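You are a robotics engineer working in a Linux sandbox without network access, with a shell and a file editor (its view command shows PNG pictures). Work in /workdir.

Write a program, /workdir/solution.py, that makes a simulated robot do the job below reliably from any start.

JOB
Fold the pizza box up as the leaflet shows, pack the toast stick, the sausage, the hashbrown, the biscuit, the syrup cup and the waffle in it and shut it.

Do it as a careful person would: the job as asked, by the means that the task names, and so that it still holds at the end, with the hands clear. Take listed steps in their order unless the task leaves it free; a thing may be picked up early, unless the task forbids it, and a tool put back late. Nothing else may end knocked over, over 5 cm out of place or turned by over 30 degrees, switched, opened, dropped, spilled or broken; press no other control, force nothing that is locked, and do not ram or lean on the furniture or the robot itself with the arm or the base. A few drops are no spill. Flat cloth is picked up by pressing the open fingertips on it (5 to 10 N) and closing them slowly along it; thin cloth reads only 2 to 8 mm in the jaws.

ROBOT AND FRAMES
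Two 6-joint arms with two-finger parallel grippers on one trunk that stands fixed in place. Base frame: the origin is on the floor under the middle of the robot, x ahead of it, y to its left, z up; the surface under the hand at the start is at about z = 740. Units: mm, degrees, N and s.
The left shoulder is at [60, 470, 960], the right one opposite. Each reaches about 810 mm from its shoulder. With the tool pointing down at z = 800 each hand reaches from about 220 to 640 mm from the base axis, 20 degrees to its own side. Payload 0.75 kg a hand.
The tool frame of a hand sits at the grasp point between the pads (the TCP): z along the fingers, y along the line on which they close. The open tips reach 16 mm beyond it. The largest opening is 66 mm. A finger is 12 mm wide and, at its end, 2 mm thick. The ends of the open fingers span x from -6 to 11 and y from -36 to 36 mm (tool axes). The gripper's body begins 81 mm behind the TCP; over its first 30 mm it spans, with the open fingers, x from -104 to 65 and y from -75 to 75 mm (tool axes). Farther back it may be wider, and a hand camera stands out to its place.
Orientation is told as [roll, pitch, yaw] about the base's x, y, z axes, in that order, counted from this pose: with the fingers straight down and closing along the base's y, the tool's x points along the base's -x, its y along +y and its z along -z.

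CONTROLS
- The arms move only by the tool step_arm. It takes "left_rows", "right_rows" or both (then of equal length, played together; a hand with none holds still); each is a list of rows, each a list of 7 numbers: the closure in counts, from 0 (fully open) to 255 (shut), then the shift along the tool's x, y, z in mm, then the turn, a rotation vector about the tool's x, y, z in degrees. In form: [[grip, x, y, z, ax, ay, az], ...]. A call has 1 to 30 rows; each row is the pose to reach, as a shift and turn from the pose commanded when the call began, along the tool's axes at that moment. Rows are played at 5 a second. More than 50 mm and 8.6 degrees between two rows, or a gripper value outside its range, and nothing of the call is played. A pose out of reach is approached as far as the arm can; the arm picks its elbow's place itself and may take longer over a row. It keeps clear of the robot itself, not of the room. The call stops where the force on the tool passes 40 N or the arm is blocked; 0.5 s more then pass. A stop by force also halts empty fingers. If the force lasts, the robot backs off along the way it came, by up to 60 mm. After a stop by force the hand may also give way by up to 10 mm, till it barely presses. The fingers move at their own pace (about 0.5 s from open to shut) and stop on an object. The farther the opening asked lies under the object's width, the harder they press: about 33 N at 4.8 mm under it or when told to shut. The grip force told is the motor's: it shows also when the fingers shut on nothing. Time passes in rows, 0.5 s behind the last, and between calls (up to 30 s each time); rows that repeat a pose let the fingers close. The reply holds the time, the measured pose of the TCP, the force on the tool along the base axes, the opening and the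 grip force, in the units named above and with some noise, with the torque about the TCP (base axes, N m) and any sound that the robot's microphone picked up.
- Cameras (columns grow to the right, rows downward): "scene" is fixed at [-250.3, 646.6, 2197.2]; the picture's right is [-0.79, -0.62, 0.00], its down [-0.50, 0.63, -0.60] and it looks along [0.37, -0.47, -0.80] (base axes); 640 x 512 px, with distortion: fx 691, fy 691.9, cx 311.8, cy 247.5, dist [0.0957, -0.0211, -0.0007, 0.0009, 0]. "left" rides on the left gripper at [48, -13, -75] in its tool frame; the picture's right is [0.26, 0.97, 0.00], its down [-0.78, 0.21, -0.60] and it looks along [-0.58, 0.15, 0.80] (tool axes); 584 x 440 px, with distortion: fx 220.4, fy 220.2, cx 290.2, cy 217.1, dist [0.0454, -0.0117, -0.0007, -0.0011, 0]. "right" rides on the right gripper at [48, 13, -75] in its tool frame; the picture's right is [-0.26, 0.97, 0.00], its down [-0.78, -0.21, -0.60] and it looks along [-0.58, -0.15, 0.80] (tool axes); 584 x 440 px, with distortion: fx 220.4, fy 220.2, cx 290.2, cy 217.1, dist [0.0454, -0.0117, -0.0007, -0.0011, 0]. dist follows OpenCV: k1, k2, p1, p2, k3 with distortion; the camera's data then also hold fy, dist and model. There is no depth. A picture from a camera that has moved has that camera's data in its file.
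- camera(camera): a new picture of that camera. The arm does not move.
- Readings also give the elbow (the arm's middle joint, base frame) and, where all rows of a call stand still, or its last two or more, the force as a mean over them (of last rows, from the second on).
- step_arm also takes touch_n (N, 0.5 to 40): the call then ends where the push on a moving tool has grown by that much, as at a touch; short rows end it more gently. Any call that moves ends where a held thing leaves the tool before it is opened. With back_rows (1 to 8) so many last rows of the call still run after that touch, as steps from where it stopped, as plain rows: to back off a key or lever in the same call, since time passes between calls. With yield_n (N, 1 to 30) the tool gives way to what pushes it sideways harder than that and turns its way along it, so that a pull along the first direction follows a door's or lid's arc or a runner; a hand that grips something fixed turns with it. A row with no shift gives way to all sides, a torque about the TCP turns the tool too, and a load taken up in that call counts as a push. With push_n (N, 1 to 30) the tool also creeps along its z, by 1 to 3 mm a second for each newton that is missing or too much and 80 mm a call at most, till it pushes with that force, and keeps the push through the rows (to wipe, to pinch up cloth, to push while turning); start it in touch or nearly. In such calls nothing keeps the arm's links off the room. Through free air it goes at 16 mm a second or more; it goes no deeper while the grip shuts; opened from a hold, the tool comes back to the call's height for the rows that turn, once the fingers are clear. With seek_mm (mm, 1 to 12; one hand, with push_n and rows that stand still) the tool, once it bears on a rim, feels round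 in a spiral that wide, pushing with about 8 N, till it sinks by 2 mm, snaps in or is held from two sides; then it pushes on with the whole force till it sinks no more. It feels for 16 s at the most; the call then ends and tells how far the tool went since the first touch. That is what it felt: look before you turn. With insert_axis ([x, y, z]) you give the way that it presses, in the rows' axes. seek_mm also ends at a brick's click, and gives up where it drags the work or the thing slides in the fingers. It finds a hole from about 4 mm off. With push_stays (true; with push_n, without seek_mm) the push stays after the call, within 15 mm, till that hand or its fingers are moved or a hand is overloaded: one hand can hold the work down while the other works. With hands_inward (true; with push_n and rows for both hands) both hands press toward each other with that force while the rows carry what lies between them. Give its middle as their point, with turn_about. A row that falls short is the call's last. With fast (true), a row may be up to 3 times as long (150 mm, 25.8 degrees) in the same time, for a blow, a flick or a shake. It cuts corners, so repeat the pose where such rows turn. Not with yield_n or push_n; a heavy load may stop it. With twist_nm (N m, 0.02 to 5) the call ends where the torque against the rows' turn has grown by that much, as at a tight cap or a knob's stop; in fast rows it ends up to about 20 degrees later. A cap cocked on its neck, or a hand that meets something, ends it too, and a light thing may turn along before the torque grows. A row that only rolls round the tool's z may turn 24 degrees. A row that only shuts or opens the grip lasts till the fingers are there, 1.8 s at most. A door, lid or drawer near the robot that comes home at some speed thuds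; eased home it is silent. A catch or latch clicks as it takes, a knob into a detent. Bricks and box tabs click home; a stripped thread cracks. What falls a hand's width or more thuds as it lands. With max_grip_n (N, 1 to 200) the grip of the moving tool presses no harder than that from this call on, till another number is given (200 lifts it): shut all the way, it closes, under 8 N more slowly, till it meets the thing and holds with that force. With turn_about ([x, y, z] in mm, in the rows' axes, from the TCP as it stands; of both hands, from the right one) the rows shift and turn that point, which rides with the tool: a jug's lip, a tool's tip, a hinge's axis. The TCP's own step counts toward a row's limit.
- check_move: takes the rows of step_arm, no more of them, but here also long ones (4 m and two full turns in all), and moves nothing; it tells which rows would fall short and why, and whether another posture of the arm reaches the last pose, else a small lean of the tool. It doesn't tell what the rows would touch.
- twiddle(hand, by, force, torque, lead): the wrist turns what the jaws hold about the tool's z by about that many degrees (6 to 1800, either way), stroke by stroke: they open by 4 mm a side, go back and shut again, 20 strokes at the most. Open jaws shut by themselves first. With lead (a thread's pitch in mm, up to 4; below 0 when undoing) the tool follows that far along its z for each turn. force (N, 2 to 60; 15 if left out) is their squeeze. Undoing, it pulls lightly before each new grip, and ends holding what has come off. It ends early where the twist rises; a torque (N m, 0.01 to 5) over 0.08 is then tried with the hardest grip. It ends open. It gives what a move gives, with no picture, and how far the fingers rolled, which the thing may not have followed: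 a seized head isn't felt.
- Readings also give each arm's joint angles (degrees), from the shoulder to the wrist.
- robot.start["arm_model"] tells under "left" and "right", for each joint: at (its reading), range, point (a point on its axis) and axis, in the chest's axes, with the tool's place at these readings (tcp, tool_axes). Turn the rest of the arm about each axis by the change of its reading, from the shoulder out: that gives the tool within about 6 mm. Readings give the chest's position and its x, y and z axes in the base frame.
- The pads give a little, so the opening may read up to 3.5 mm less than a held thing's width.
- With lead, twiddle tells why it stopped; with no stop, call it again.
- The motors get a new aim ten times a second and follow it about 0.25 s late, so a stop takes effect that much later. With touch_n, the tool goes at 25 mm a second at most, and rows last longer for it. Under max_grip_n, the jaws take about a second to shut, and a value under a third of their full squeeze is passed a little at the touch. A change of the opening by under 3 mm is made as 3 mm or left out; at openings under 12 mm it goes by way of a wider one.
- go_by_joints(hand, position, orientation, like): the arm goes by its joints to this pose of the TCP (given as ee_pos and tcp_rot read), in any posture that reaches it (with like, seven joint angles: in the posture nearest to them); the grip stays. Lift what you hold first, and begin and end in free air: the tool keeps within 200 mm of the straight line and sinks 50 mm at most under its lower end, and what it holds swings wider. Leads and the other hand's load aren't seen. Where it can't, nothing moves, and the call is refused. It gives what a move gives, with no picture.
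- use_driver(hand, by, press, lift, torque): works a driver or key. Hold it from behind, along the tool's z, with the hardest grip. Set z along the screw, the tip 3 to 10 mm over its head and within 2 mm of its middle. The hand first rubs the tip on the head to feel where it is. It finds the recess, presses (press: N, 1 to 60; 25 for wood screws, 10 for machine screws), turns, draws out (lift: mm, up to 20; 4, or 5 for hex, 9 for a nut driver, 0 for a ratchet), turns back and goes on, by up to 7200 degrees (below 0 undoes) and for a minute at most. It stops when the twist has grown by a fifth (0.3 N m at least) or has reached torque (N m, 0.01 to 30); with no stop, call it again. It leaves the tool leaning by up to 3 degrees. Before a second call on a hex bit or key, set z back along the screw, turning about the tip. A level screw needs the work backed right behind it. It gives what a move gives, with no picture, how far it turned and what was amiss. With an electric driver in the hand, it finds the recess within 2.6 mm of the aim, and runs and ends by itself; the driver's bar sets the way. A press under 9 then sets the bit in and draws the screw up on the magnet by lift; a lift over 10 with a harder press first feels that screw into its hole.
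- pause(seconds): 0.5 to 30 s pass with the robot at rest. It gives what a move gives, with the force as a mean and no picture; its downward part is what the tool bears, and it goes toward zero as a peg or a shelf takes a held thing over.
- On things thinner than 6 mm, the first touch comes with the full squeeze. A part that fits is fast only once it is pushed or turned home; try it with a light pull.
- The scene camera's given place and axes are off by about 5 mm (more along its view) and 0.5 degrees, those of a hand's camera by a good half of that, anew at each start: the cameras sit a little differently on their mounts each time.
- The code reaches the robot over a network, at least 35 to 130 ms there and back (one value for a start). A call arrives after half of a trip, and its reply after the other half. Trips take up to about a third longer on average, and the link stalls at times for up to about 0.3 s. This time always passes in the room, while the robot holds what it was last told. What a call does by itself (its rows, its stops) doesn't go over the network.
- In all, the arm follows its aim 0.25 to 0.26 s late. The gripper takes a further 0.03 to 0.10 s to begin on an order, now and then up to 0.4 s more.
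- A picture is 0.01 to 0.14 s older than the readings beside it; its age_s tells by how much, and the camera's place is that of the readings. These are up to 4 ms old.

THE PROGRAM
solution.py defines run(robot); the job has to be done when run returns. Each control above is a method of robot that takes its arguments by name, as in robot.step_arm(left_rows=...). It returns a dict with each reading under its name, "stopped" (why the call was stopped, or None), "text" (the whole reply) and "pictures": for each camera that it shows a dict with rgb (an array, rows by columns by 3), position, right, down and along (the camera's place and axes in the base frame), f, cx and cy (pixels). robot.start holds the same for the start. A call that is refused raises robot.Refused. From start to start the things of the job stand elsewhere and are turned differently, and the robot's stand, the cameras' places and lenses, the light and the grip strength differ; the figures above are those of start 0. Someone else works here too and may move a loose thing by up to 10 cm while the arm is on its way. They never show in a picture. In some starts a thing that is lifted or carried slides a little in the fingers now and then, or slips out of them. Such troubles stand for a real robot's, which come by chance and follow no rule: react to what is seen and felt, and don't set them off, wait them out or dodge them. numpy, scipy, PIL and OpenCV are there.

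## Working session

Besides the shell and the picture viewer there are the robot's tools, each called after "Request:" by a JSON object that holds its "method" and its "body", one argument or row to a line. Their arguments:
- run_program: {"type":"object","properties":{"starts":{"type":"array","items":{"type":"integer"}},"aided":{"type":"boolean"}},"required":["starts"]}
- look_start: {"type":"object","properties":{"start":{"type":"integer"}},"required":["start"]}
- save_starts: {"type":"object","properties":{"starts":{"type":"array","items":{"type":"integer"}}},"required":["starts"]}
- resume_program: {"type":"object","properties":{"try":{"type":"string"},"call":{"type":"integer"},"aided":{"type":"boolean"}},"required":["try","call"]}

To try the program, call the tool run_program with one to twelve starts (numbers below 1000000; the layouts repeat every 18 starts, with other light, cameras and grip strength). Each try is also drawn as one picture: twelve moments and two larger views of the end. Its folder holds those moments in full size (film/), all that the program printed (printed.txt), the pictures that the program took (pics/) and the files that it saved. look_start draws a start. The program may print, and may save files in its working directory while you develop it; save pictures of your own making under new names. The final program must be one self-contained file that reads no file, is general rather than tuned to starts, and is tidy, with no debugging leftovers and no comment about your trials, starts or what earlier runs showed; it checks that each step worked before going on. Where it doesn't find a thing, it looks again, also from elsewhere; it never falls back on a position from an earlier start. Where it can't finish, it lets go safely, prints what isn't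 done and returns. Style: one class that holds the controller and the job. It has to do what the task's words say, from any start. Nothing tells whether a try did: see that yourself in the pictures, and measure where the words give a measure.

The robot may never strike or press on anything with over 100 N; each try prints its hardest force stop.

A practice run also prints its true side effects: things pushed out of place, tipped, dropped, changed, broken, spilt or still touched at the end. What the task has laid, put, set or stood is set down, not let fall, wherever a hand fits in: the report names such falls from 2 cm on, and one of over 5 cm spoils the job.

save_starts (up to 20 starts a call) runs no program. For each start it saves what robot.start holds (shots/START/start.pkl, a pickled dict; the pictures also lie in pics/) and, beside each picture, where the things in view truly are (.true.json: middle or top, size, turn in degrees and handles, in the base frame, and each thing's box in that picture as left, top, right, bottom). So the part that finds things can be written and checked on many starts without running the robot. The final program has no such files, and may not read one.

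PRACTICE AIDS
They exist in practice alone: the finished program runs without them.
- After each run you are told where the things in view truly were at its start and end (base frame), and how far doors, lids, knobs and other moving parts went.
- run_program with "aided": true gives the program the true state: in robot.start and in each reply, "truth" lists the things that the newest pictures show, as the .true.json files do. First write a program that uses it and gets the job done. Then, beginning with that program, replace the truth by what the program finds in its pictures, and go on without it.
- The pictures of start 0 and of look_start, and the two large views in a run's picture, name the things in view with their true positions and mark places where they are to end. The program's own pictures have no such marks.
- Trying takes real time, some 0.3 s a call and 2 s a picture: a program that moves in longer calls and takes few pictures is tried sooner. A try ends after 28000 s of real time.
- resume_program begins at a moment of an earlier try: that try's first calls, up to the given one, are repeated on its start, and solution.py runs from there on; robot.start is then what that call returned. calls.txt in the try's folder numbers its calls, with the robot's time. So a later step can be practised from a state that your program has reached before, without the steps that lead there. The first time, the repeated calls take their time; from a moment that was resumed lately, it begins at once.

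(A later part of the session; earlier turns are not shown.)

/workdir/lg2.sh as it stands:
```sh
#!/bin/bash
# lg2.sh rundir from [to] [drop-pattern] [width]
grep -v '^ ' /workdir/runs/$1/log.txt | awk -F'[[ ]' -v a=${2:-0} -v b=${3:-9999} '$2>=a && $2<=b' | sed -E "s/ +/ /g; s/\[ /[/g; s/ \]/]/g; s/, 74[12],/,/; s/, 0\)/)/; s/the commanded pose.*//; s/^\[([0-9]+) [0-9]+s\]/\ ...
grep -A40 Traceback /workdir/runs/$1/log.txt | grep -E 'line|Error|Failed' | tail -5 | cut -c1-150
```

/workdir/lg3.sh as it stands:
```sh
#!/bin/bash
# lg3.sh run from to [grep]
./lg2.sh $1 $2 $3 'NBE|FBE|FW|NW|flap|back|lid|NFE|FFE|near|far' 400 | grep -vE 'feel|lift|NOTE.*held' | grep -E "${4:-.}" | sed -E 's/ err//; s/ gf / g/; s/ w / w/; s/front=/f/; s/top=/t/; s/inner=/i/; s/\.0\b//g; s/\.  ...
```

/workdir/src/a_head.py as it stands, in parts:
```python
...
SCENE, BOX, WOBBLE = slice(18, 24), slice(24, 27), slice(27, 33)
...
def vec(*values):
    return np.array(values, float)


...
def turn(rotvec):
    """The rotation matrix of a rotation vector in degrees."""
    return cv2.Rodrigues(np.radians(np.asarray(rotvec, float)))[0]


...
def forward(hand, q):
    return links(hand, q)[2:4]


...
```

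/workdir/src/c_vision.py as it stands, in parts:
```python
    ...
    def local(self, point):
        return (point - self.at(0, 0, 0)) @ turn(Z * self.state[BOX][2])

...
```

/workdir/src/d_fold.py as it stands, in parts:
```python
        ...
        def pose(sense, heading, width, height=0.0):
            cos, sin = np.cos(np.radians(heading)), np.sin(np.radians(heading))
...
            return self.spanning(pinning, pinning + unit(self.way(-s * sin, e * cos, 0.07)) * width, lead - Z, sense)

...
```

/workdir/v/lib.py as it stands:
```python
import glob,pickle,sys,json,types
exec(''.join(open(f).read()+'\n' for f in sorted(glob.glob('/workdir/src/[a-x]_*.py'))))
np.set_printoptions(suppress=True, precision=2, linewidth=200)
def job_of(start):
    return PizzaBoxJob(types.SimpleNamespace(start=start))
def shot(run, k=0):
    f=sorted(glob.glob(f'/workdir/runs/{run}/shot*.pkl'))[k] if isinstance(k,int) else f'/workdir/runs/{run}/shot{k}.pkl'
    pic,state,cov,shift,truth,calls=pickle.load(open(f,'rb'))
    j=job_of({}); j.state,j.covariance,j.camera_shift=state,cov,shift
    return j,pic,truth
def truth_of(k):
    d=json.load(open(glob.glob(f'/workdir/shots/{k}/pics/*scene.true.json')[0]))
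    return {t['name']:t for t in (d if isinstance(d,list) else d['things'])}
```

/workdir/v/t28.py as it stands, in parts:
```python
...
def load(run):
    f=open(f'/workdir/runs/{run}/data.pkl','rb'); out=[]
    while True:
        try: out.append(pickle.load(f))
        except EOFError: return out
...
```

View /workdir/v/a.png

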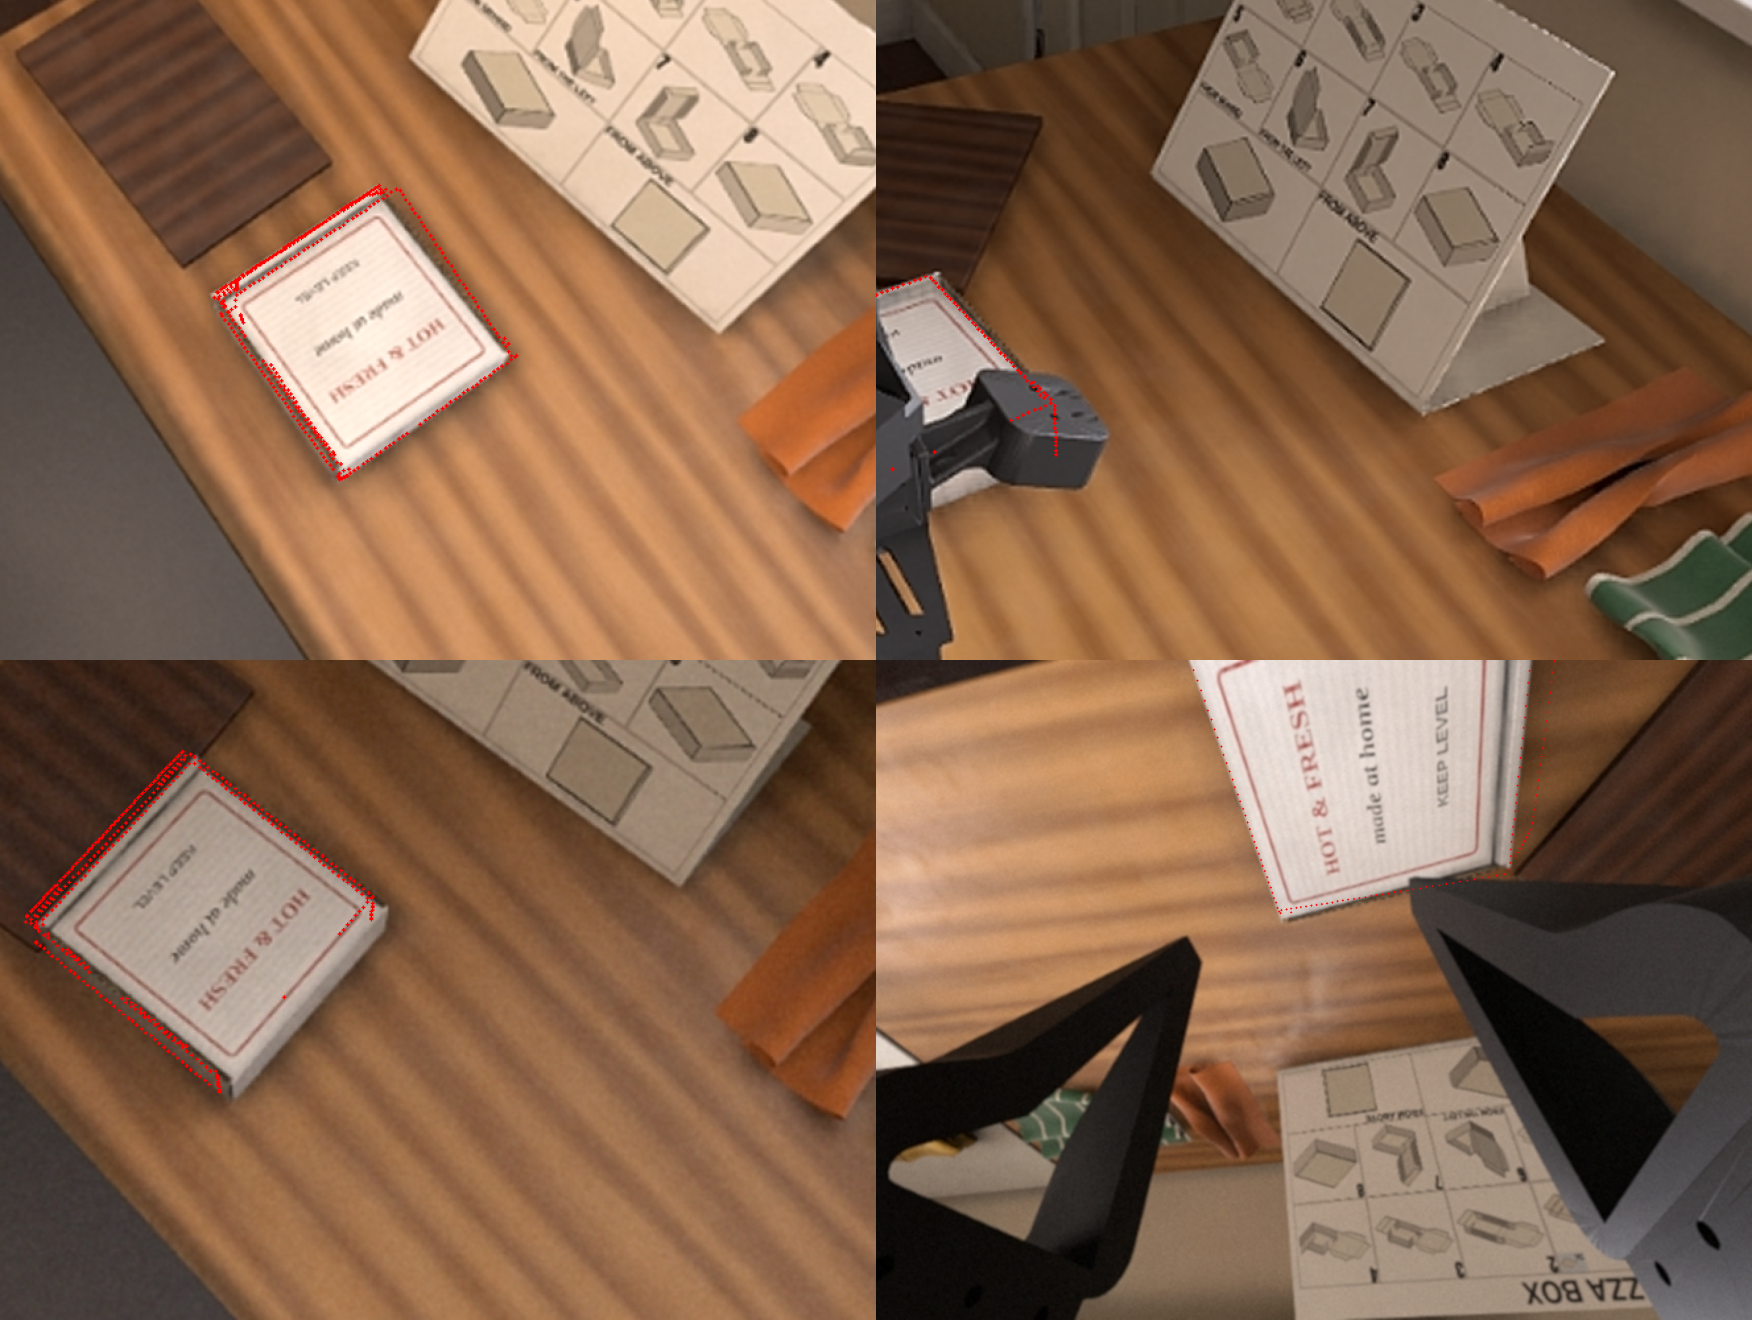

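```bash
cd /workdir; for r in runs/079_*; do echo "== $r"; grep -E 'gripped waffle|lowered waffle|plan.*waffle|left the tool|thud' $r/log.txt | sed 's/box (.*//' | cut -c1-170;  done 2>&1 | head -70; cat v/t28.py
```

```text
== runs/079_start234
[134 257s] NOTE ['stopped in row 6 (right hand): the held thing left the tool; the commanded pose is now the measured one']
[394 856s] NOTE ['stopped in row 7 (left hand): the held thing left the tool; the commanded pose is now the measured one']
[837 1887s] plan 42 waffle right [  0. -32.   0.] [270. -32.   0.] [51. 40.  3.]
[848 1927s] gripped waffle tip [191.  128.7  18. ] err [ 1.  -0.6 -0.3] w 47.0 gf 3.4 F [-0.4 -0.3 -0.1] 
[853 1938s] lowered waffle tip [52.6 39.6 10.3] err [ 0.2 -0.4 -0.5] w 47.0 gf 3.6 F [-0.5 -0.2 -0.9] 
== runs/079_start235
[69 129s] NOTE ['stopped in row 7 (right hand): the held thing left the tool; the commanded pose is now the measured one']
[400 886s] NOTE ['stopped in row 4 (left hand): the held thing left the tool; the commanded pose is now the measured one']
[852 1982s] plan 22 waffle left [270.   0.   0.] [90.  0.  0.] [51. 40.  3.]
[861 2014s] gripped waffle tip [ 31.6 430.2  16.1] err [-0.4  0.4  0.1] w 47.8 gf 2.9 F [-1.   0.7 -0.1] 
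[871 2030s] lowered waffle tip [50.1 39.8  7.4] err [-0.9 -0.2 -1.1] w 47.8 gf 3.2 F [ 1.3 -2.1 -0.7] 
== runs/079_start236
[130 249s] NOTE ['stopped in row 4 (right hand): the held thing left the tool; the commanded pose is now the measured one']
[375 824s] NOTE ['stopped in row 4 (left hand): the held thing left the tool; the commanded pose is now the measured one']
[378 828s] NOTE ['stopped in row 3 (left hand): the held thing left the tool; the commanded pose is now the measured one']
[382 832s] NOTE ['stopped in row 4 (left hand): the held thing left the tool; the commanded pose is now the measured one']
[392 849s] NOTE ['stopped in row 6 (left hand): the held thing left the tool; the commanded pose is now the measured one']
[410 881s] NOTE ['stopped in row 5 (left hand): the held thing left the tool; the commanded pose is now the measured one']
[902 2071s] plan 59 waffle left [180. -22.   0.] [180.  -22.    6.4] [51. 40.  3.]
[914 2108s] gripped waffle tip [  1.4 283.7  17.3] err [ 0.2 -0.6 -0.3] w 44.5 gf 2.5 F [-1.9  0.3 -0.4] 
[924 2123s] lowered waffle tip [52.5 41.  10.8] err [ 1.5  1.  -2.3] w 44.9 gf 5.4 F [ 2.2 -2.9 -0.8] 
== runs/079_start242
[110 214s] NOTE ['stopped in row 7 (right hand): the held thing left the tool; the commanded pose is now the measured one']
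[175 369s] NOTE ['stopped in row 8 (right hand): the held thing left the tool; the commanded pose is now the measured one']
[478 1093s] NOTE ['stopped in row 6 (right hand): the held thing left the tool; the commanded pose is now the measured one']
[762 1820s] NOTE ['stopped in row 6 (left hand): the held thing left the tool; the commanded pose is now the measured one']
[764 1822s] RETRY pack_next the arm stopped short: stopped in row 6 (left hand): the held thing left the tool; the commanded pose is now the measured one
[791 1891s] plan 57 waffle left [180.   0.   0.] [180.   0.   0.] [-50.9 212.7  12. ]
[796 1911s] gripped waffle tip [128.2 362.   16.6] err [0.5 0.6 0.6] w 48.4 gf 2.7 F [-2.7  1.7 -0.1] 
[800 1919s] lowered waffle tip [-50.9 212.9  16.9] err [ 0.   0.2 -0.6] w 48.4 gf 2.0 F [ 0.7 -0.4 -0.7] 
[806 1932s] plan 14 waffle right [90.  0.  0.] [90.  0.  0.] [51. 40.  3.]
[818 1968s] gripped waffle tip [-65.6 200.8  15.3] err [-0.1 -0.6 -0.7] w 48.4 gf 3.0 F [-0.2  0.3  0.6] 
[823 1978s] lowered waffle tip [50.6 40.1  7.7] err [-0.4  0.1 -0.8] w 48.4 gf 2.4 F [ 2.   1.3 -1.1] 
== runs/079_start243
[244 553s] NOTE ['stopped in row 8 (right hand): the held thing left the tool; the commanded pose is now the measured one']
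[490 1095s] NOTE ['stopped in row 5 (left hand): the held thing left the tool; the commanded pose is now the measured one']
[497 1103s] NOTE ['stopped in row 1 (left hand): the held thing left the tool; the commanded pose is now the measured one']
[539 1205s] NOTE ['stopped in row 7 (right hand): the held thing left the tool; the commanded pose is now the measured one']
[634 1381s] NOTE ['stopped in row 7 (right hand): the held thing left the tool; the commanded pose is now the measured one']
[909 2079s] plan 62 waffle left [180.   0.   0.] [270.   0.   0.] [-39.9 170.5  12. ]
[917 2102s] gripped waffle tip [ 17.2 364.9  16.5] err [-0.1 -0.9  0.5] w 45.9 gf 4.7 F [ 0.7 -0.3  0.6] 
[923 2112s] lowered waffle tip [-40.1 169.9  16.6] err [-0.2 -0.6 -0.9] w 45.9 gf 4.3 F [ 0.3 -1.  -0.7] 
[929 2125s] plan 22 waffle right [180.   0.   0.] [90.  0.  0.] [51. 40.  3.]
[943 2161s] gripped waffle tip [-38.5 171.6  18.4] err [1.2 0.9 2.4] w 45.3 gf 4.7 F [-1.4 -0.9  0.1] 
[953 2176s] lowered waffle tip [52.  41.7 10. ] err [1.  1.7 1.5] w 45.6 gf 4.8 F [3.1 1.7 0.9] 
== runs/079_start247
[151 278s] NOTE ['stopped in row 13 (right hand): the held thing left the tool; the commanded pose is now the measured one']
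[361 683s] NOTE ['stopped in row 13 (right hand): the held thing left the tool; the commanded pose is now the measured one']
[608 1268s] NOTE ['stopped in row 3 (left hand): the held thing left the tool; the commanded pose is now the measured one']
[609 1269s] NOTE ['stopped (left hand): the held thing left the tool; the commanded pose is now the measured one']
[616 1282s] NOTE ['stopped in row 6 (left hand): the held thing left the tool; the commanded pose is now the measured one']
[663 1374s] NOTE ['stopped in row 3 (left hand): the held thing left the tool; the commanded pose is now the measured one']
[667 1380s] NOTE ['stopped in row 2 (left hand): the held thing left the tool; the commanded pose is now the measured one']
[1337 2763s] NOTE ['stopped in row 3 (right hand): the held thing left the tool; the commanded pose is now the measured one']
[1351 2785s] RETRY pack_next the arm stopped short: stopped in row 3 (right hand): the held thing left the tool; the commanded pose is now the measured one
[1549 3224s] plan 62 waffle left [270.   0.   0.] [270.   0.   0.] [-42.2 161.6   0. ]
[1560 3247s] gripped waffle tip [109.8 394.   18.8] err [ 0.7 -2.   2.8] w 48.3 gf 2.5 F [-2.   0.9  0.3] 
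[1570 3263s] lowered waffle tip [-41.4 160.5   4.3] err [ 0.8 -1.1 -1.2] w 48.3 gf 2.8 F [-1.2  1.4  0.1] 
[1576 3275s] plan 21 waffle right [180.   0.   0.] [90.  0.  0.] [51. 40.  3.]
[1586 3302s] gripped waffle tip [-45.  162.5   2.8] err [-1.  -0.2 -1.2] w 48.3 gf 3.2 F [1.8 2.6 0.4] 
[1594 3314s] lowered waffle tip [51.1 40.5  6.8] err [ 0.1  0.5 -1.7] w 48.3 gf 3.0 F [ 2.   3.3 -0.6] 
== runs/079_start248
[78 144s] NOTE ['stopped in row 5 (right hand): the held thing left the tool; the commanded pose is now the measured one']
[147 281s] NOTE ['stopped in row 4 (right hand): the held thing left the tool; the commanded pose is now the measured one']
[388 852s] NOTE ['stopped in row 4 (left hand): the held thing left the tool; the commanded pose is now the measured one']
[391 856s] NOTE ['stopped in row 4 (left hand): the held thing left the tool; the commanded pose is now the measured one']
[401 872s] NOTE ['stopped in row 6 (left hand): the held thing left the tool; the commanded pose is now the measured one']
[442 978s] NOTE ['stopped in row 6 (left hand): the held thing left the tool; the commanded pose is now the measured one']
[489 1080s] NOTE ['stopped in row 4 (left hand): the held thing left the tool; the commanded pose is now the measured one']
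import sys,re
exec(open('/workdir/v/lib.py').read())
np.set_printoptions(suppress=True,precision=1,linewidth=200)
def load(run):
    f=open(f'/workdir/runs/{run}/data.pkl','rb'); out=[]
    while True:
        try: out.append(pickle.load(f))
        except EOFError: return out
for spec in sys.argv[1:]:
    run,t,n=spec.split(':'); t=float(t); D=load(run)
    shots=[pickle.load(open(f,'rb')) for f in sorted(glob.glob(f'/workdir/runs/{run}/shot*.pkl'))]
    log=open(f'/workdir/runs/{run}/log.txt').read()
    call=max(int(c) for c,s in re.findall(r'\[(\d+) (\d+)s\]',log) if int(s)<t-3)
    j=job_of({}); j.state=[s for s in shots if s[5]>call][0][1]
    i=max(k for k,d in enumerate(D) if d[0]['time_s']<=t+0.5); print(spec)
    for d in D[i-int(n):i+1]:
        j.reading=r=d[0]; o=[round(r['time_s'])]
        for h in HANDS[::-1]:
            o+=[h[0],len(d[1].get(h+'_rows',[])),j.local(j.pose(h)[0]),'aim',j.local(forward(h,d[3][h])[0]),'F',vec(*r[h+'_contact_force'])@turn(Z*j.state[BOX][2]),'T',np.round(vec(*r[h+'_ft_torque'])@turn(Z*j.state[BOX][2]),2)][:None if h=='right' else -2]
        print(*o)
    print('   q',np.delete(r['right_joint angles'],2).round())
```

```bash
cd /workdir; for r in 255 259 262 264 268 248; do echo "== $r"; grep -E 'gripped waffle|lowered waffle|plan.*waffle' runs/079_start$r/log.txt | sed 's/box (.*//' | cut -c1-130;  done; for r in 234 236 243 255; do echo == $r; grep -E 'spot waffle (left|right)' runs/079_start$r/log.txt | tail -6 | cut -c1-140; done; ./lg3.sh 079_start242 750 775 . | cut -c1-160| grep -v 'spot.*scene'; ./lg3.sh 079_start247 1325 1355 . | cut -c1-160 | grep -v 'spot.*scene'; ls runs/079_start234 | grep -v -E '^(shot|ov_|mark)'; cat runs/079_start234/printed.txt | tail -5
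```

```text
== 255
[944 2100s] plan 59 waffle left [180. -22.   0.] [180.  -22.    6.4] [51. 40.  3.]
[956 2136s] gripped waffle tip [121.  329.8  18.6] err [ 1.  -0.1  1. ] w 48.7 gf 2.8 F [-0.6  1.1 -0.4] 
[966 2152s] lowered waffle tip [50.  40.4 12.6] err [-1.   0.3 -0.6] w 45.5 gf 4.9 F [-0.7 -1.1  0.3] 
== 259
[852 1923s] plan 35 waffle left [270. -22.   0.] [270. -22.   0.] [51. 40.  3.]
[863 1957s] gripped waffle tip [152.7 179.2  18.4] err [ 0.9 -1.4  0.8] w 48.4 gf 3.1 F [-0.6  0.8  0.8] 
[873 1974s] lowered waffle tip [52.6 38.8 11.1] err [ 0.4 -1.2  1. ] w 48.6 gf 2.9 F [ 3.6 -7.7  3.2] 
== 262
== 264
[1127 2460s] plan 61 waffle left [270. -22.   0.] [180.  -22.    6.4] [51. 40.  3.]
[1140 2489s] gripped waffle tip [269.6 333.3  17.7] err [-0.2  0.4  0.1] w 47.9 gf 3.5 F [ 0.3 -0.4  0.8] 
[1148 2502s] lowered waffle tip [51.2 39.7 14. ] err [ 0.2 -0.4  0.9] w 47.9 gf 2.9 F [ 0.4  0.1 -1. ] 
== 268
[867 2066s] plan 35 waffle left [270.  22.   0.] [90. 22.  0.] [51. 40.  3.]
[877 2100s] gripped waffle tip [ 25.1 399.5  17.3] err [ 0.4  0.  -0.2] w 49.7 gf 2.0 F [ 0.4 -0.9  0. ] 
[883 2114s] lowered waffle tip [51.5 39.9  8.6] err [-0.7 -0.1 -1.5] w 48.8 gf 2.0 F [-2.5  3.5 -0.5] 
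== 248
[1003 2353s] plan 62 waffle left [270. -22.   0.] [180.  -22.    6.4] [51. 40.  3.]
[1017 2391s] gripped waffle tip [329.6 246.1  18.2] err [ 1.3 -0.6  0.6] w 45.6 gf 5.1 F [-1.   1.9 -1.1] 
[1027 2408s] lowered waffle tip [51.6 40.2 13.3] err [0.6 0.2 0.2] w 45.6 gf 4.9 F [-1.   4.5 -0.2] 
== 234
[842 1915s] spot waffle right 1.18 at [189.7 127.9  12. ] 76 err [-2.2  0.8] 0.0 -1 tilt 0 
[857 1943s] spot waffle right 0.88 at [54.7 39.7  3. ] -1 err [-2.4  0.9] 0.0 0 tilt 0 
== 236
[907 2094s] spot waffle left 1.35 at [  1.5 285.5  12. ] 74 err [-1.5 -2.5] 0.0 0 tilt 0 
[928 2128s] spot waffle left 1.17 at [51.  42.5  3. ] 0 err [-2.2 -0.7] 0.0 -1 tilt 0 
[943 2174s] spot waffle left 0.84 at [51.  41.2  3. ] 2 err [-2.4  0.3] 0.0 2 tilt 0 
== 243
[911 2090s] spot waffle left 1.22 at [ 17.4 365.7  12. ] 83 err [ 1.8 -4.2] 0.0 0 tilt 0 
[927 2117s] spot waffle left 1.18 at [-38.6 170.4  12. ] -3 err [ 0.2 -4. ] 0.0 0 tilt 0 
[934 2146s] spot waffle right 1.43 at [-39.6 170.6  12. ] -3 err [1.5 1. ] 0.0 0 tilt 0 
[957 2181s] spot waffle right 1.21 at [49.9 42.6  3. ] 0 err [1.2 1. ] 0.0 -1 tilt 0 
== 255
[949 2124s] spot waffle left 1.15 at [120.7 330.8  12. ] 51 err [-8.2 -2.2] 0.0 3 tilt 0 
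[970 2157s] spot waffle left 1.16 at [47.6 44.1  3. ] 0 err [-9.1 -0.4] 0.0 4 tilt 0 
750 spot biscuit right 1.15 at [-53 53 3] -5 [1.2 -5.2] 0 6 tilt 0 
753 look scene 237/4 d [0.5 -1.3 -0.1]~2/31~1/70
753 plan 43 syrup cup left [285 0 0] [255 0 0] [-50.9 212.7 12]
755 spot syrup cup left 1.14 at [55.4 415.3 12] -5 [11 6.5] 0 -4 tilt 0 
759 gripped syrup cup [-0.3 0.4 -0.5] w42.3 g4.5 F [0.5 -0.6 0.2] (382,-205,6) f90 t79 i100
764 RETRY pack_next the arm stopped short: stopped in row 6 (left hand): the held thing left the tool; 
768 look scene 237/4 d [0.5 -1.3 -0.1]~2/31~1/70
769 look scene 234/4 d [0.5 -1.5 -0.1]~2/31~1/70
769 plan 2 syrup cup right [120 0 0] [0 0 0] [-6 23 3]
771 look right 45/0 d [-0.8 -0 -0.2] t83~0/79~2/38
771 spot toast stick right 0.38 at [-47.6 13.6 3] 84 [-2.6 54.7] 0 -5 tilt 0 
771 spot sausage right 0.39 at [-11.8 -5.1 3] -89 [-5.1 43.7] 0 0 tilt 0 
771 spot biscuit right 0.73 at [-50 51.6 3] -5 [4.2 -6.8] 0 6 tilt 0 
771 spot hashbrown right 0.71 at [45.7 -44.9 3] -86 [-0.8 -2] 0 1 tilt 0 
773 spot syrup cup right 1.14 at [-56.5 221.9 12] -5 [1.5 -2] 0 7 tilt 0 
1330 gripped toast stick [0.1 -0.4 -1.7] w28.5 g3.6 F [3.3 3.4 0.5] (392,-158,3) f90 t77 i102
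1348 lowered toast stick [-0.5 1.6 -0.6] w25.8 g4.1 F [3.7 2.9 -1] (392,-158,3) f90 t77 i102
1351 RETRY pack_next the arm stopped short: stopped in row 3 (right hand): the held thing left the tool; 
  File "solution.py", line 466, in play
  File "solution.py", line 477, in send
  File "solution.py", line 2255, in call
    if self.reading['time_s'] > 3400: raise TimeoutError
TimeoutError
calls.txt
data.pkl
film
film.png
log.txt
pics
printed.txt
solution.py
Stopped because the box isn't where it was. Not done: packing the foods, shutting the lid.
```

```bash
cd /workdir; cat > v/t34.py <<'E'
exec(open('/workdir/v/t28.py').read().split('for spec')[0])
for spec in sys.argv[1:]:
    run,t0,t1,h=spec.split(':'); D=load(run)
    shots=[pickle.load(open(f,'rb')) for f in sorted(glob.glob(f'/workdir/runs/{run}/shot*.pkl'))]
    log=open(f'/workdir/runs/{run}/log.txt').read()
    call=max(int(c) for c,s in re.findall(r'\[(\d+) (\d+)s\]',log) if int(s)<float(t0))
    j=job_of({}); j.state=[s for s in shots if s[5]>call][0][1]; print(spec)
    for d in D:
        j.reading=r=d[0]
        if float(t0)<=r['time_s']<=float(t1) and h+'_rows' in d[1]:
            print(round(r['time_s'],1),len(d[1][h+'_rows']),j.local(j.pose(h)[0]),'aim',j.local(forward(h,d[3][h])[0]),'w',r[h+'_width'],'cmd',round(66*(1-d[1][h+'_rows'][-1][0]/255),1),'gf',r[h+'_gripper_force'],'F',vec(*r[h+'_contact_force'])@turn(Z*j.state[BOX][2]))
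E
python3 v/t34.py 079_start242:1805:1825:left 079_start247:2745:2790:right 079_start234:1935:1944:right
```

```text
079_start242:1805:1825:left
1807.4 6 [ 54.8 414.7  44.1] aim [ 55.4 415.3  42. ] w 66.1 cmd 64.0 gf 0.0 F [ 0.2 -0.4 -0.6]
1808.5 3 [ 55.8 414.5  42.1] aim [ 55.4 415.3  42. ] w 66.1 cmd 64.0 gf 0.0 F [ 1.7 -1.5 -0.2]
1810.3 6 [ 54.9 415.9  15.3] aim [ 55.4 415.3  16. ] w 66.1 cmd 64.0 gf 0.0 F [ 1.9 -1.2 -1.4]
1814.1 8 [ 55.1 415.8  15.5] aim [ 55.4 415.3  16. ] w 42.3 cmd 0.0 gf 4.5 F [ 0.5 -0.6  0.2]
1815.7 5 [ 55.6 414.9  35.8] aim [ 55.4 415.3  36. ] w 42.3 cmd 0.0 gf 4.8 F [ 0.8 -1.1 -0.7]
1818.3 10 [-52.7 212.3  77.7] aim [-50.9 212.7  74. ] w 42.3 cmd 0.0 gf 4.8 F [-2.5  4.6 -0.1]
1820.3 6 [-51.5 213.6  45.7] aim [-50.9 212.7  46. ] w 34.4 cmd 0.0 gf 0.1 F [-0.6  2.3 -0.9]
1823.1 3 [-52.7 216.8  39.8] aim [-53.1 216.3  40.3] w 37.5 cmd 37.3 gf 0.0 F [-0.3  0.6 -0.8]
079_start247:2745:2790:right
2745.7 3 [167.6 163.8  21.1] aim [167.2 163.7  21.3] w 44.4 cmd 45.0 gf 0.1 F [ 1.9  1.9 -0.5]
2749.0 8 [167.3 163.2  19.6] aim [167.2 163.7  21.3] w 28.5 cmd 0.0 gf 3.6 F [3.3 3.4 0.5]
2750.6 5 [166.2 162.3  32.6] aim [167.2 163.7  41.3] w 28.5 cmd 0.0 gf 3.7 F [ 4.7  4.3 -3.1]
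2755.4 21 [-50.5 -39.7  75.6] aim [-52.  -43.3  74. ] w 28.5 cmd 0.0 gf 2.9 F [ 0.1 -0.2 -0.1]
2757.1 6 [-51.9 -41.6  38.2] aim [-52.  -43.3  39.3] w 28.5 cmd 0.0 gf 3.6 F [ 1.  -0.7 -0.6]
2758.3 3 [-50.8 -42.1  38.8] aim [-52.  -43.3  39.3] w 28.5 cmd 0.0 gf 3.5 F [ 0.7 -0.1 -0.3]
2759.4 3 [-51.7 -43.4  39.4] aim [-52.  -43.3  39.3] w 28.5 cmd 0.0 gf 2.9 F [0.7 0.1 0.3]
2761.4 7 [-50.3 -41.   12. ] aim [-52.  -43.3  10.8] w 28.5 cmd 0.0 gf 2.6 F [ 0.8  0.7 -1.2]
2762.8 3 [-51.7 -43.3   9. ] aim [-52.  -43.3  10.8] w 25.8 cmd 0.0 gf 3.7 F [0.8 0.4 1.8]
2769.1 21 [166.6 161.9  79.5] aim [167.2 163.7  74. ] w 25.8 cmd 0.0 gf 3.7 F [-4.7 -3.3  0.4]
2770.8 6 [166.9 162.2  52.4] aim [167.2 163.7  51.3] w 25.8 cmd 0.0 gf 4.3 F [ 1.4  1.1 -0.5]
2772.0 3 [166.1 162.3  48.9] aim [167.2 163.7  51.3] w 25.8 cmd 0.0 gf 3.4 F [ 2.5  1.  -0.4]
2773.1 3 [168.4 163.1  50.6] aim [167.2 163.7  51.3] w 25.8 cmd 0.0 gf 3.7 F [ 2.7  2.1 -0.1]
2774.3 3 [168.3 162.9  50.5] aim [167.2 163.7  51.3] w 25.8 cmd 0.0 gf 4.2 F [ 3.6  2.6 -0.8]
2775.6 3 [167.8 164.7  53.7] aim [167.2 163.7  51.3] w 25.8 cmd 0.0 gf 4.1 F [1.6 1.2 0.1]
2777.6 7 [166.  162.7  21.2] aim [167.2 163.7  22.8] w 25.8 cmd 0.0 gf 3.9 F [-3.4 -2.1 -0.5]
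2778.8 3 [166.6 164.9  21. ] aim [167.2 163.7  22.8] w 25.8 cmd 0.0 gf 4.3 F [ 2.   1.7 -0.2]
2779.9 3 [166.7 165.2  22.2] aim [167.2 163.7  22.8] w 25.8 cmd 0.0 gf 4.1 F [ 3.7  2.9 -1. ]
2781.7 5 [166.2 164.7  22.1] aim [167.2 163.7  22.8] w 33.9 cmd 33.8 gf 0.1 F [-1.8 -1.6 -0.8]
2783.4 6 [166.7 163.9  44.5] aim [167.2 163.7  47.3] w 33.9 cmd 33.8 gf 0.1 F [-0.6 -0.6 -1.4]
2784.9 5 [168.  165.6  82.7] aim [167.2 163.7  83.3] w 66.0 cmd 66.0 gf 0.0 F [ 2.   1.6 -0.9]
2786.1 3 [168.1 165.5  82.8] aim [168.  165.6  82.7] w 66.0 cmd 66.0 gf 0.1 F [ 0.4  1.  -0.8]
2788.3 8 [138.6 141.  132.6] aim [138.8 143.  136.1] w 66.0 cmd 66.0 gf 0.1 F [1.4 0.6 0. ]
079_start234:1935:1944:right
1936.8 7 [52.1 42.1 10.8] aim [52.4 40.  10.8] w 47.0 cmd 0.0 gf 3.4 F [-0.6  0.8 -0.8]
1938.0 3 [52.6 39.6 10.3] aim [52.4 40.  10.8] w 47.0 cmd 0.0 gf 3.6 F [-0.5 -0.2 -0.9]
1939.7 5 [53.  39.9 10.4] aim [52.4 40.  10.8] w 54.8 cmd 55.0 gf 0.0 F [-0.1 -1.5 -0.8]
1941.5 6 [52.6 38.6 32.3] aim [52.4 40.  35.3] w 55.1 cmd 55.0 gf 0.7 F [ 0.4  1.3 -0.4]
1943.2 6 [52.4 39.3 78.6] aim [52.4 40.  80.3] w 66.1 cmd 66.0 gf 0.1 F [ 0.   0.1 -0.7]
```

```bash
cd /workdir; cat src/d_fold.py
```

```text
    # ------------------------------------------------------------------ folding

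    def opening(self, hand="right"):
        return self.reading[hand + "_width"]

    def fingertips(self, hand, sense):
        """Where the pinning fingertip and the working one are."""
        tip, tool = self.pose(hand)
        half = tool[:, 1] * sense * self.opening(hand) / 2
        return tip - half, tip + half

    @staticmethod
    def spanning(pinning, working, down, sense):
        """The pose and opening with the fingertips at two points and the fingers about along `down`."""
        across = unit(working - pinning)
        along = unit(down - across * (down @ across))
        return ((pinning + working) / 2, np.array([np.cross(across * sense, along), across * sense, along]).T,
                np.linalg.norm(working - pinning))

    def crease(self, name, along):
        """A crease that lies on the table, with the hand's easiest way of standing astride it."""
        parent, (x, y), axis, _ = PANELS[name]
        y -= 3.4 * (name == "inner")
        origin, out = self.at(*vec(x, y, 0) + np.abs(axis) * along), self.way(*np.cross(Z, axis))
        tilts = (0, 10, -10, 18, -18) if self.angle(name) > FLAT else (0,)
        walled = name in ("inner", "flap")  # the gripper's body leans over the side walls or the wings
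        aside = np.cross(Z, out) * 19 * walled
        options = [Crease(origin + aside * sense, out, sense, tilt, lean)
                   for sense in (1, -1) for tilt in tilts for lean in ((34, 24) if walled else (STEEPEST, 36, 24))]
        return min(options, key=lambda crease: abs(crease.tilt) / 3 - 4 * crease.lean + self.strain(
            "right", [self.astride(crease, 5, CARD, lean, 50) for lean in np.linspace(-5, crease.lean, 7)]))

    @staticmethod
    def astride(crease, inset, height, lean, width):
        """The pose with one fingertip that far inside a crease and that high, the other outside it."""
        lean = turn(np.cross(crease.out, Z) * lean)
        across, along = lean @ crease.out, lean @ turn(crease.out * crease.tilt) @ -Z
        side = np.cross(across * crease.sense, along)
        lift = TIP_THICKNESS * max(across[2], 0) + TIP_WIDTH / 2 * abs(side[2])
        return (crease.origin - crease.out * inset + Z * (height + lift) + across * width / 2,
                np.array([side, across * crease.sense, along]).T, width)

    def inset(self, crease):
        """How far inside the crease the pinning fingertip is."""
        return (crease.origin - self.fingertips("right", crease.sense)[0]) @ crease.out

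    def pin(self, crease, inset):
        """Feels for the table with one fingertip and pins the card with the other; returns the lean at
        which the first just clears the table."""
        low = OPEN * np.sin(np.radians(5))
        self.press("right", self.astride(crease, inset, low, -5, OPEN), 12)
        table = self.fingertips("right", crease.sense)[1][2]
        self.bear("right", [self.astride(crease, inset, CARD, lean, OPEN) for lean in (-2.6, 0)], -Z * PIN)
        card = self.fingertips("right", crease.sense)[0][2]
        self.tell(f"table {table - TABLE:.2f} card {card - table:.2f}")
        return np.degrees((table + 0.6 - card) / (OPEN - 4))

    def pinned(self, crease, inset, steps, push=PIN, pull=0.0, tighter=0.0, speed=7.0):
        """With one fingertip pressed on the card, goes through these leans and openings. A pull inward
        takes the squeeze off that fingertip, so that it doesn't slide."""
        self.bear("right", [(*self.astride(crease, inset, CARD, lean, width)[:2], width - tighter)
                            for lean, width in steps], -Z * push - crease.out * pull, speed)

    def follow(self, crease, inset):
        """The crease as it lies to the pinning fingertip, wherever that has slid to."""
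        shift = (self.fingertips("right", crease.sense)[0] + crease.out * inset - crease.origin) * [1, 1, 0]
        self.force["right"][:2] = self.load["right"][:2]
        return crease._replace(origin=crease.origin + shift)

    def pinch(self, crease, inset, lean, span, length, push):
        """Shuts the jaws from that span on; tells whether they stop at the panel's edge. A steep
        panel doesn't stop them: it rises along the outer finger."""
        while span > inset + 0.35 * length:
            self.pinned(crease, inset, [(lean, span - 5 * (lean > 20))] * 2, push, pull=2, tighter=10, speed=60)
            self.tell(f"pinch {span:.1f} inset {self.inset(crease):.1f}")
            if self.opening() > span - 8:
                return True
            span = self.opening() - 1
        return False

    def roll(self, crease, inset, leans, length, push):
        """The outer fingertip, which holds the panel's edge, lifts it as the hand rolls over the pinning one."""
        held = self.opening()
        angle = np.arccos(min((held - inset) / length, 1))
        ahead = angle + np.arcsin(inset / length * np.sin(np.radians(leans)))
        spans = held + length * (np.cos(ahead) - np.cos(angle)) - inset * (1 - np.cos(np.radians(leans)))
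        steps = list(zip(leans, spans))
        for part, force in ((steps[:-9], push), (steps[-9:-5], PIN + 3), (steps[-5:], PIN + 1)):
            self.pinned(crease, inset, part, min(push, force), pull=2, tighter=10, speed=60)
        self.peek(f"rolled {leans[-1]:.0f} {spans[-1]:.1f} inset {self.inset(crease):.1f}")

    def raise_panel(self, name, crease, panel):
        """Takes a low panel's edge with one fingertip and rolls it up; tells if it got so steep that it could be leant over."""
        angle, length = self.angle(name), panel.length
        inset, level = min(OPEN - 4 - length * np.cos(np.radians(angle)), 16), -1.5
        self.move("right", self.astride(crease, inset, 12, level if angle > FLAT else -5, OPEN), speed=15)
        self.settle("right")
        if angle > FLAT:
            self.press("right", self.astride(crease, inset, CARD, level, OPEN), PIN)
            self.squeeze, push = 8.5, PIN + 2
        else:
            level = self.pin(crease, inset) - 0.4  # the fingertip holds best at the very foot of the edge
            self.squeeze, push = 13.0, PIN + 9
            self.pinned(crease, inset, [(level, OPEN)] * 2, push)
        inset = self.inset(crease)
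        self.disturb(name, angle + panel.gain)
        self.state[BOX][:2] -= 4 * crease.out[:2]
        lean, steep = level, True
        if self.pinch(crease, inset, level, inset + length * np.cos(np.radians(angle)), length, push):
            lean = crease.lean
            start = [level + 1, level + 3] if angle > FLAT else np.linspace(level + 0.3, 1, 5)
            self.roll(crease, inset, np.r_[start, np.linspace(3.5, lean, 12)], length, push)
            steep = angle > 15 and not self.pinch(crease, inset, lean, self.opening() - 1, length, PIN)
        leant = steep and angle > 15
        if leant:
            self.squeeze = 12.0
            self.pinned(crease, inset, [(max(lean, 20), inset + 6), (crease.lean, 0.67 * inset + 2)], 12,
                        tighter=6, speed=4)
            self.peek("leant")
            self.assume(name, panel.leant, 11)
            self.pinned(crease, inset, [(crease.lean * 0.65, inset + 12), (0, inset + 32)], 8, speed=7)
        else:
            self.pinned(crease, inset, [(max(lean - 5, level), (self.opening() + OPEN) / 2),
                                        (max(lean - 12, level), OPEN), (level, OPEN)], 11, speed=60)
        return self.follow(crease, inset), leant

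    @staticmethod
    def reaching(inset, angle):
        """The lean and opening that put the outer fingertip on a panel that stands at that angle."""
        a, radius = np.radians(angle), 0.7 * inset
        out = inset + TIP_THICKNESS + radius * np.cos(a) + CARD / 2 * np.sin(a)
        up = radius * np.sin(a) - CARD / 2 * (1 + np.cos(a))
        return np.degrees(np.arctan2(up, out)), np.hypot(out, up) - TIP_THICKNESS

    def flatten(self, name, crease, length, last):
        """Pins the card as far inside a raised panel as the jaws span, and holds the panel bent over to an angle."""
        inset = min(length + 4, OPEN - length * np.cos(np.radians(self.state[FOLD[name]])) - 6)
        self.move("right", self.astride(crease, inset, 60, -1, OPEN), self.astride(crease, inset, 8, -1, OPEN), speed=15)
        self.settle("right")
        self.press("right", self.astride(crease, inset, CARD, -1, OPEN), PIN)
        inset = self.inset(crease)
        self.disturb(name, lasting(last, HOLD) - 4)
        sweep = [self.reaching(inset, angle) for angle in np.linspace(85, last, 7)]
        self.squeeze = 15.0
        self.pinned(crease, inset, sweep, PIN + 3, speed=6)
        self.peek(f"swept {last:.0f} inset {inset:.1f} {self.inset(crease):.1f}")
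        self.call("pause", seconds=HOLD)
        self.pinned(crease, inset, sweep[-2::-1] + [(0, OPEN)], 8, speed=6)
        return self.follow(crease, inset)

    def stand_up(self, name, along):
        """Raises a flat panel and bends it over so far that it springs back to about upright."""
        panel = STANDING[name.split()[-1]]
        bend, sweeps, leant = panel.bend, 0, False
        for count in range(14):
            inset = 18 + 1.3 * excess(self.state[FOLD[name]] - 38)  # so that the camera sees the panel's inner face
            try:
                if count:
                    tip, tool, _ = self.astride(self.crease(name, along), (inset + 45) * (inset > 25), 150, 0, OPEN)
                    self.travel("right", self.handy(tip), tool, OPEN, height=TABLE + 62)
                    self.look()
                self.travel("right", *self.astride(self.crease(name, along), inset, 62, 0, OPEN),
                            height=TABLE + (62 if count else 110))
                self.look()
            except Failed:
                self.relocate()
                self.travel("right", *self.astride(self.crease(name, along), inset, 62, 0, OPEN))
            angle, crease = self.angle(name), self.crease(name, along)
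            self.log("crease", name, along, crease.sense, crease.tilt, crease.lean, round(angle))
            if sweeps and angle >= panel.least or (sweeps > 2 or leant and not bend) and (
                    self.state[FOLD[name]] >= panel.least - 4 * sweeps):
                return
            if self.state[FOLD[name]] < 50 or not bend:
                crease, leant = self.raise_panel(name, crease, panel)
            else:
                bend = min(bend + 8 * bool(sweeps and angle), 172)
                crease, sweeps = self.flatten(name, crease, panel.length, bend), sweeps + 1
            inset, width = self.inset(crease), self.width["right"]
            self.move("right", self.astride(crease, inset, 8, 0, width),
                      self.astride(crease, inset + (OPEN - width) / 2, 14, 0, OPEN), speed=15)
        raise Failed(f"the {name} panel doesn't stand")

    def retreat(self, hand):
        """Stops pressing, lets go, turns the hand upright over its lower fingertip and lifts it clear."""
        self.squeeze = 200.0
        tip, tool = self.pose(hand)
        self.aim[hand], self.effort[hand], self.width[hand] = self.joints(hand), np.zeros(6), self.opening(hand)
        half = tool[:, 1] * np.copysign(0.5, tool[2, 1])
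        lower, wide = tip - half * self.opening(hand) + Z * 4, np.clip(self.opening(hand) + 15, 30, OPEN)
        upright = turn(unit(np.cross(tool[:, 2], -Z)) * max(np.degrees(np.arccos(-tool[2, 2])) - 8, 0))
        if not self.reaches(hand, tip + Z * 95, upright @ tool, 2):
            upright = np.eye(3)
        self.move(hand, (tip + Z, tool), (tip + Z * 2.5, tool), (tip + Z * 4, tool), (lower + half * wide, tool, wide),
                  speed=4)
        tip = lower + upright @ half * wide
        self.move(hand, (tip, upright @ tool), (tip + Z * excess(TABLE + 95 - tip[2]), upright @ tool), speed=20)

    def withdraw(self, hand):
        """Lets go and draws the hand back along its fingers."""
        tip, tool = self.pose(hand)
        self.aim[hand], self.effort[hand] = self.joints(hand), np.zeros(6)
        width = min(self.opening(hand) + 25 * (self.opening(hand) > 0.8), OPEN)
        self.move(hand, (tip, tool, width))
        if self.reaches(hand, tip - tool[:, 2] * 65, tool, 1):
            self.move(hand, (tip - tool[:, 2] * 65, tool), speed=12)

    def let_go(self):
        """Frees both hands from whatever they hold or touch. A hand that is blocked tries again after the other."""
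        free = {hand for hand in HANDS if np.linalg.norm(self.pose(hand)[0] - PARKED[hand]) < 30}
        for hand in ("right", "left") * 2:
            tip, tool = self.pose(hand)
            self.trim[hand] = np.zeros(6)
            if hand not in free:
                with suppress(Failed, self.robot.Refused):
                    if hand == "right" and tip[2] < TABLE + 65 and abs(tool[2, 1]) > 0.25:
                        self.retreat(hand)
                    else:
                        self.withdraw(hand)
                    free.add(hand)

    def attempt(self, step, *arguments, tries=6):
        """Does a step; where it goes wrong, lets go, finds the box anew and tries again."""
        for count in range(tries):
            try:
                if count:
                    self.relocate()
                return step(*arguments)
            except (Failed, self.robot.Refused) as trouble:
                self.log("RETRY", step.__name__, trouble)
                self.let_go()
                if count == tries - 1:
                    raise

    def fold_all(self, fold, cost, ways):
        """Folds some panels, the easiest first; a way is a panel's name and where to work on it."""
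        tried = dict.fromkeys(ways, 0)

        def fold_easiest():
            left = list(tried)
            way = left[self.make_room(*[lambda spot, way=way: cost(*way, spot) + 8 * tried[way] for way in left])]
            tried[way] += 1
            fold(*way)
            return way[0]

        while tried:
            done = self.attempt(fold_easiest)
            tried = {way: count for way, count in tried.items() if way[0] != done}
            self.mark(done.replace(" ", "_"))

    def ear_cost(self, name, corner, spot):
        pin = spot(corner[0] * 76, corner[1] * 60)
        return self.upright_cost(pin, 140) + 5 * excess(40 - on_map(self.support, pin))

    def fold_ear(self, name, corner):
        """One fingertip pins the floor near the corner while the hand turns and shuts the ear against it.

        The other fingertip leads its finger: a push at the ear's top would lean the wall in and run the ear aground.
        """
        s, e = corner

        def pose(sense, heading, width, height=0.0):
            cos, sin = np.cos(np.radians(heading)), np.sin(np.radians(heading))
            pinning = self.at(s * 79, e * 63, CARD + height)
            lead = np.interp(heading, [-20, 25, 60], [0.24, 0, -0.33]) * self.way(-s * cos, -e * sin, 0)
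            return self.spanning(pinning, pinning + unit(self.way(-s * sin, e * cos, 0.07)) * width, lead - Z, sense)

        sweep = ((-53, OPEN), (-22, 61), (-3, 55), (19, 39), (37, 23), (51, 11), (63, CARD + 2))
        pose = partial(pose, min((1, -1), key=lambda sense: self.strain("right", [pose(sense, *step) for step in sweep])))
        self.travel("right", *pose(*sweep[0], 62))
        self.settle("right", tries=2)
        self.move("right", pose(*sweep[0], 8), speed=14)
        self.press("right", pose(*sweep[0]), PIN + 3)
        self.disturb(name, 85)
        self.state[FOLD[PANELS[name][0]]], yaw = 77, self.state[BOX][2]
        self.squared.discard(PANELS[name][0])
        self.squeeze = 20.0
        self.bear("right", [pose(*step) for step in sweep[1:]], -Z * (PIN + 3))
        self.peek("ear over")
        self.call("pause", seconds=HOLD)
        self.bear("right", [pose(48, 30), pose(30, OPEN)], -Z * 12, speed=9)
        self.peek("ear free")
        self.move("right", pose(30, OPEN, 10), pose(30, OPEN, 70), speed=25)
        self.relocate()
        if self.state[FOLD[name]] < 50 or abs(self.state[BOX][2] - yaw) > 8:
            raise Failed(f"the {name} isn't folded in")
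        self.assume(name, 85, 4)
```

```bash
cd /workdir; cat lg3.sh; ./lg3.sh 079_start243 147 295 . | cut -c1-175 | head -70
```

```text
#!/bin/bash
# lg3.sh run from to [grep]
./lg2.sh $1 $2 $3 'NBE|FBE|FW|NW|flap|back|lid|NFE|FFE|near|far' 400 | grep -vE 'feel|lift|NOTE.*held' | grep -E "${4:-.}" | sed -E 's/ err//; s/ gf / g/; s/ w / w/; s/front=/f/; s/top=/t/; s/inner=/i/; s/\.0\b//g; s/\. / /g; s/\.\]/]/g' | cut -c1-135
147 look right 91/2 d [2.2 0.2 0.1]~0/-12
147 crease far 0 -1 0 46 84
147 MARK far call 147
147 MARK stage3 call 147
149 look right 138/0 d [0.2 1 -0]~0/-12
149 place [0 0 0] 0 0 now 0 room 27
155 NOTE ['stopped in row 12 (right hand): the force on the tool passed its limit at 40 N (the readings are from after the stop); 
157 RETRY fold_easiest the arm stopped short: stopped in row 12 (right hand): the force on the tool passed its limit at 40 N (the readi
161 look right 140/1 d [0.3 1.6 0.3]~4/82~11/46~0/-12
161 place [0 0 0] 0 0 now 0 room 27
168 ear over [-5.5 2.6 1.9] w4.5 g2.2 F [-5.3 -1.4 20.9] (416,-333,-23)
170 NOTE ['stopped in row 2 (right hand): the force on the tool passed its limit at 40 N (the readings are from after the stop); 
172 RETRY fold_easiest the arm stopped short: stopped in row 2 (right hand): the force on the tool passed its limit at 40 N (the readin
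176 look right 143/7 d [0.4 1.4 -0.1]~2/84~4/82~11/46~0/-12
176 place [0 0 0] 0 0 now 0 room 13
183 ear over [-5.4 -1.7 1.6] w4.5 g0.1 F [-5 -2.3 22.7] (425,-343,-25) NBE=-12
185 ear free [-1.2 0.8 0.8] w66 g0 F [1.3 1.7 6.3] (428,-342,-25) NBE=-12
188 look right 147/0 d [0.4 1.9 0.3]~2/85~4/82~11/45~0/-12
188 MARK far_back_ear call 188
188 place [0 0 0] 8 8 now 8 room 10
194 NOTE ['stopped in row 12 (right hand): the force on the tool passed its limit at 40 N (the readings are from after the stop); 
196 RETRY fold_easiest the arm stopped short: stopped in row 12 (right hand): the force on the tool passed its limit at 40 N (the readi
200 look right 149/1 d [0 0.8 -0.3]~5/81~11/50~0/-12
200 place [0 0 0] 8 8 now 8 room 16
205 ear over [-6.4 2.9 2] w5.1 g0.7 F [-4.7 -0.7 19.6] (424,-348,-24)
207 NOTE ['stopped in row 2 (right hand): the force on the tool passed its limit at 40 N (the readings are from after the stop); 
209 RETRY fold_easiest the arm stopped short: stopped in row 2 (right hand): the force on the tool passed its limit at 40 N (the readin
213 look right 153/4 d [0.1 1.3 -0.5]~3/72~4/84~5/81~11/49~0/-12
213 place [0 0 0] 13 13 now 13 room 6
220 ear over [7 -3.1 1.5] w4.2 g0.1 F [2.5 -4.1 20] (425,-373,-25)
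222 ear free [-2.1 2.1 0.3] w66 g1.4 F [-3.6 2 7.7] (422,-368,-25)
225 look right 141/0 d [-0.3 1.6 -0.2]~3/72~6/82~11/49~3/88
225 MARK near_back_ear call 225
225 place [0 0 0] 16 16 now 16 room 15
231 NOTE ['stopped in row 9 (right hand): the force on the tool passed its limit at 40 N (the readings are from after the stop); 
233 RETRY fold_easiest the arm stopped short: stopped in row 9 (right hand): the force on the tool passed its limit at 40 N (the readin
237 look right 140/0 d [-0.3 1.4 -0.1]~3/72~6/83~11/50
237 place [0 0 0] 16 16 now 16 room 14
246 ear over [-3.9 2.4 1.8] w5.4 g2.9 F [-3.6 -2.7 19.8] (423,-368,-25)
248 NOTE ['stopped in row 2 (right hand): the force on the tool passed its limit at 40 N (the readings are from after the stop); 
250 RETRY fold_easiest the arm stopped short: stopped in row 2 (right hand): the force on the tool passed its limit at 40 N (the readin
254 look right 138/0 d [-0.3 2.2 -0.2]~4/72~4/84~6/83~11/49
254 place [0 0 0] 24 24 now 24 room -6
263 ear over [6.6 0.2 1.6] w5.1 g0 F [2.9 3.6 14.4] (425,-390,-27)
265 ear free [-2.3 -6.6 -0.9] w66 g1 F [-4.1 -5.3 22.7] (418,-391,-27)
268 look right 132/0 d [-0.5 2.1 0.3]~4/72~7/84~11/85
268 MARK near_front_ear call 268
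268 place [0 0 0] 24 24 now 24 room 5
275 ear over [-4 2.4 1.9] w5.1 g0.5 F [-6.6 -2 24.7] (421,-387,-26)
277 NOTE ['stopped in row 2 (right hand): the force on the tool passed its limit at 40 N (the readings are from after the stop); 
279 RETRY fold_easiest the arm stopped short: stopped in row 2 (right hand): the force on the tool passed its limit at 40 N (the readin
283 look right 130/0 d [-0.9 0.7 0]~4/71~2/85~7/84
283 place [0 0 0] 32 32 now 32 room 11
290 ear over [-5.5 3.1 1.8] w5.7 g2.5 F [-7.4 -3.4 23.1] (420,-420,-29)
292 ear free [2 -3.4 0.5] w66 g0 F [4.8 -0 7.9] (422,-425,-30)
295 look right 144/0 d [-0.8 1.8 0.1]~4/73~5/85~7/84
295 MARK far_front_ear call 295
295 MARK stage4 call 295
295 place [-36 -72 54] 25 2 now 37 room 19
```

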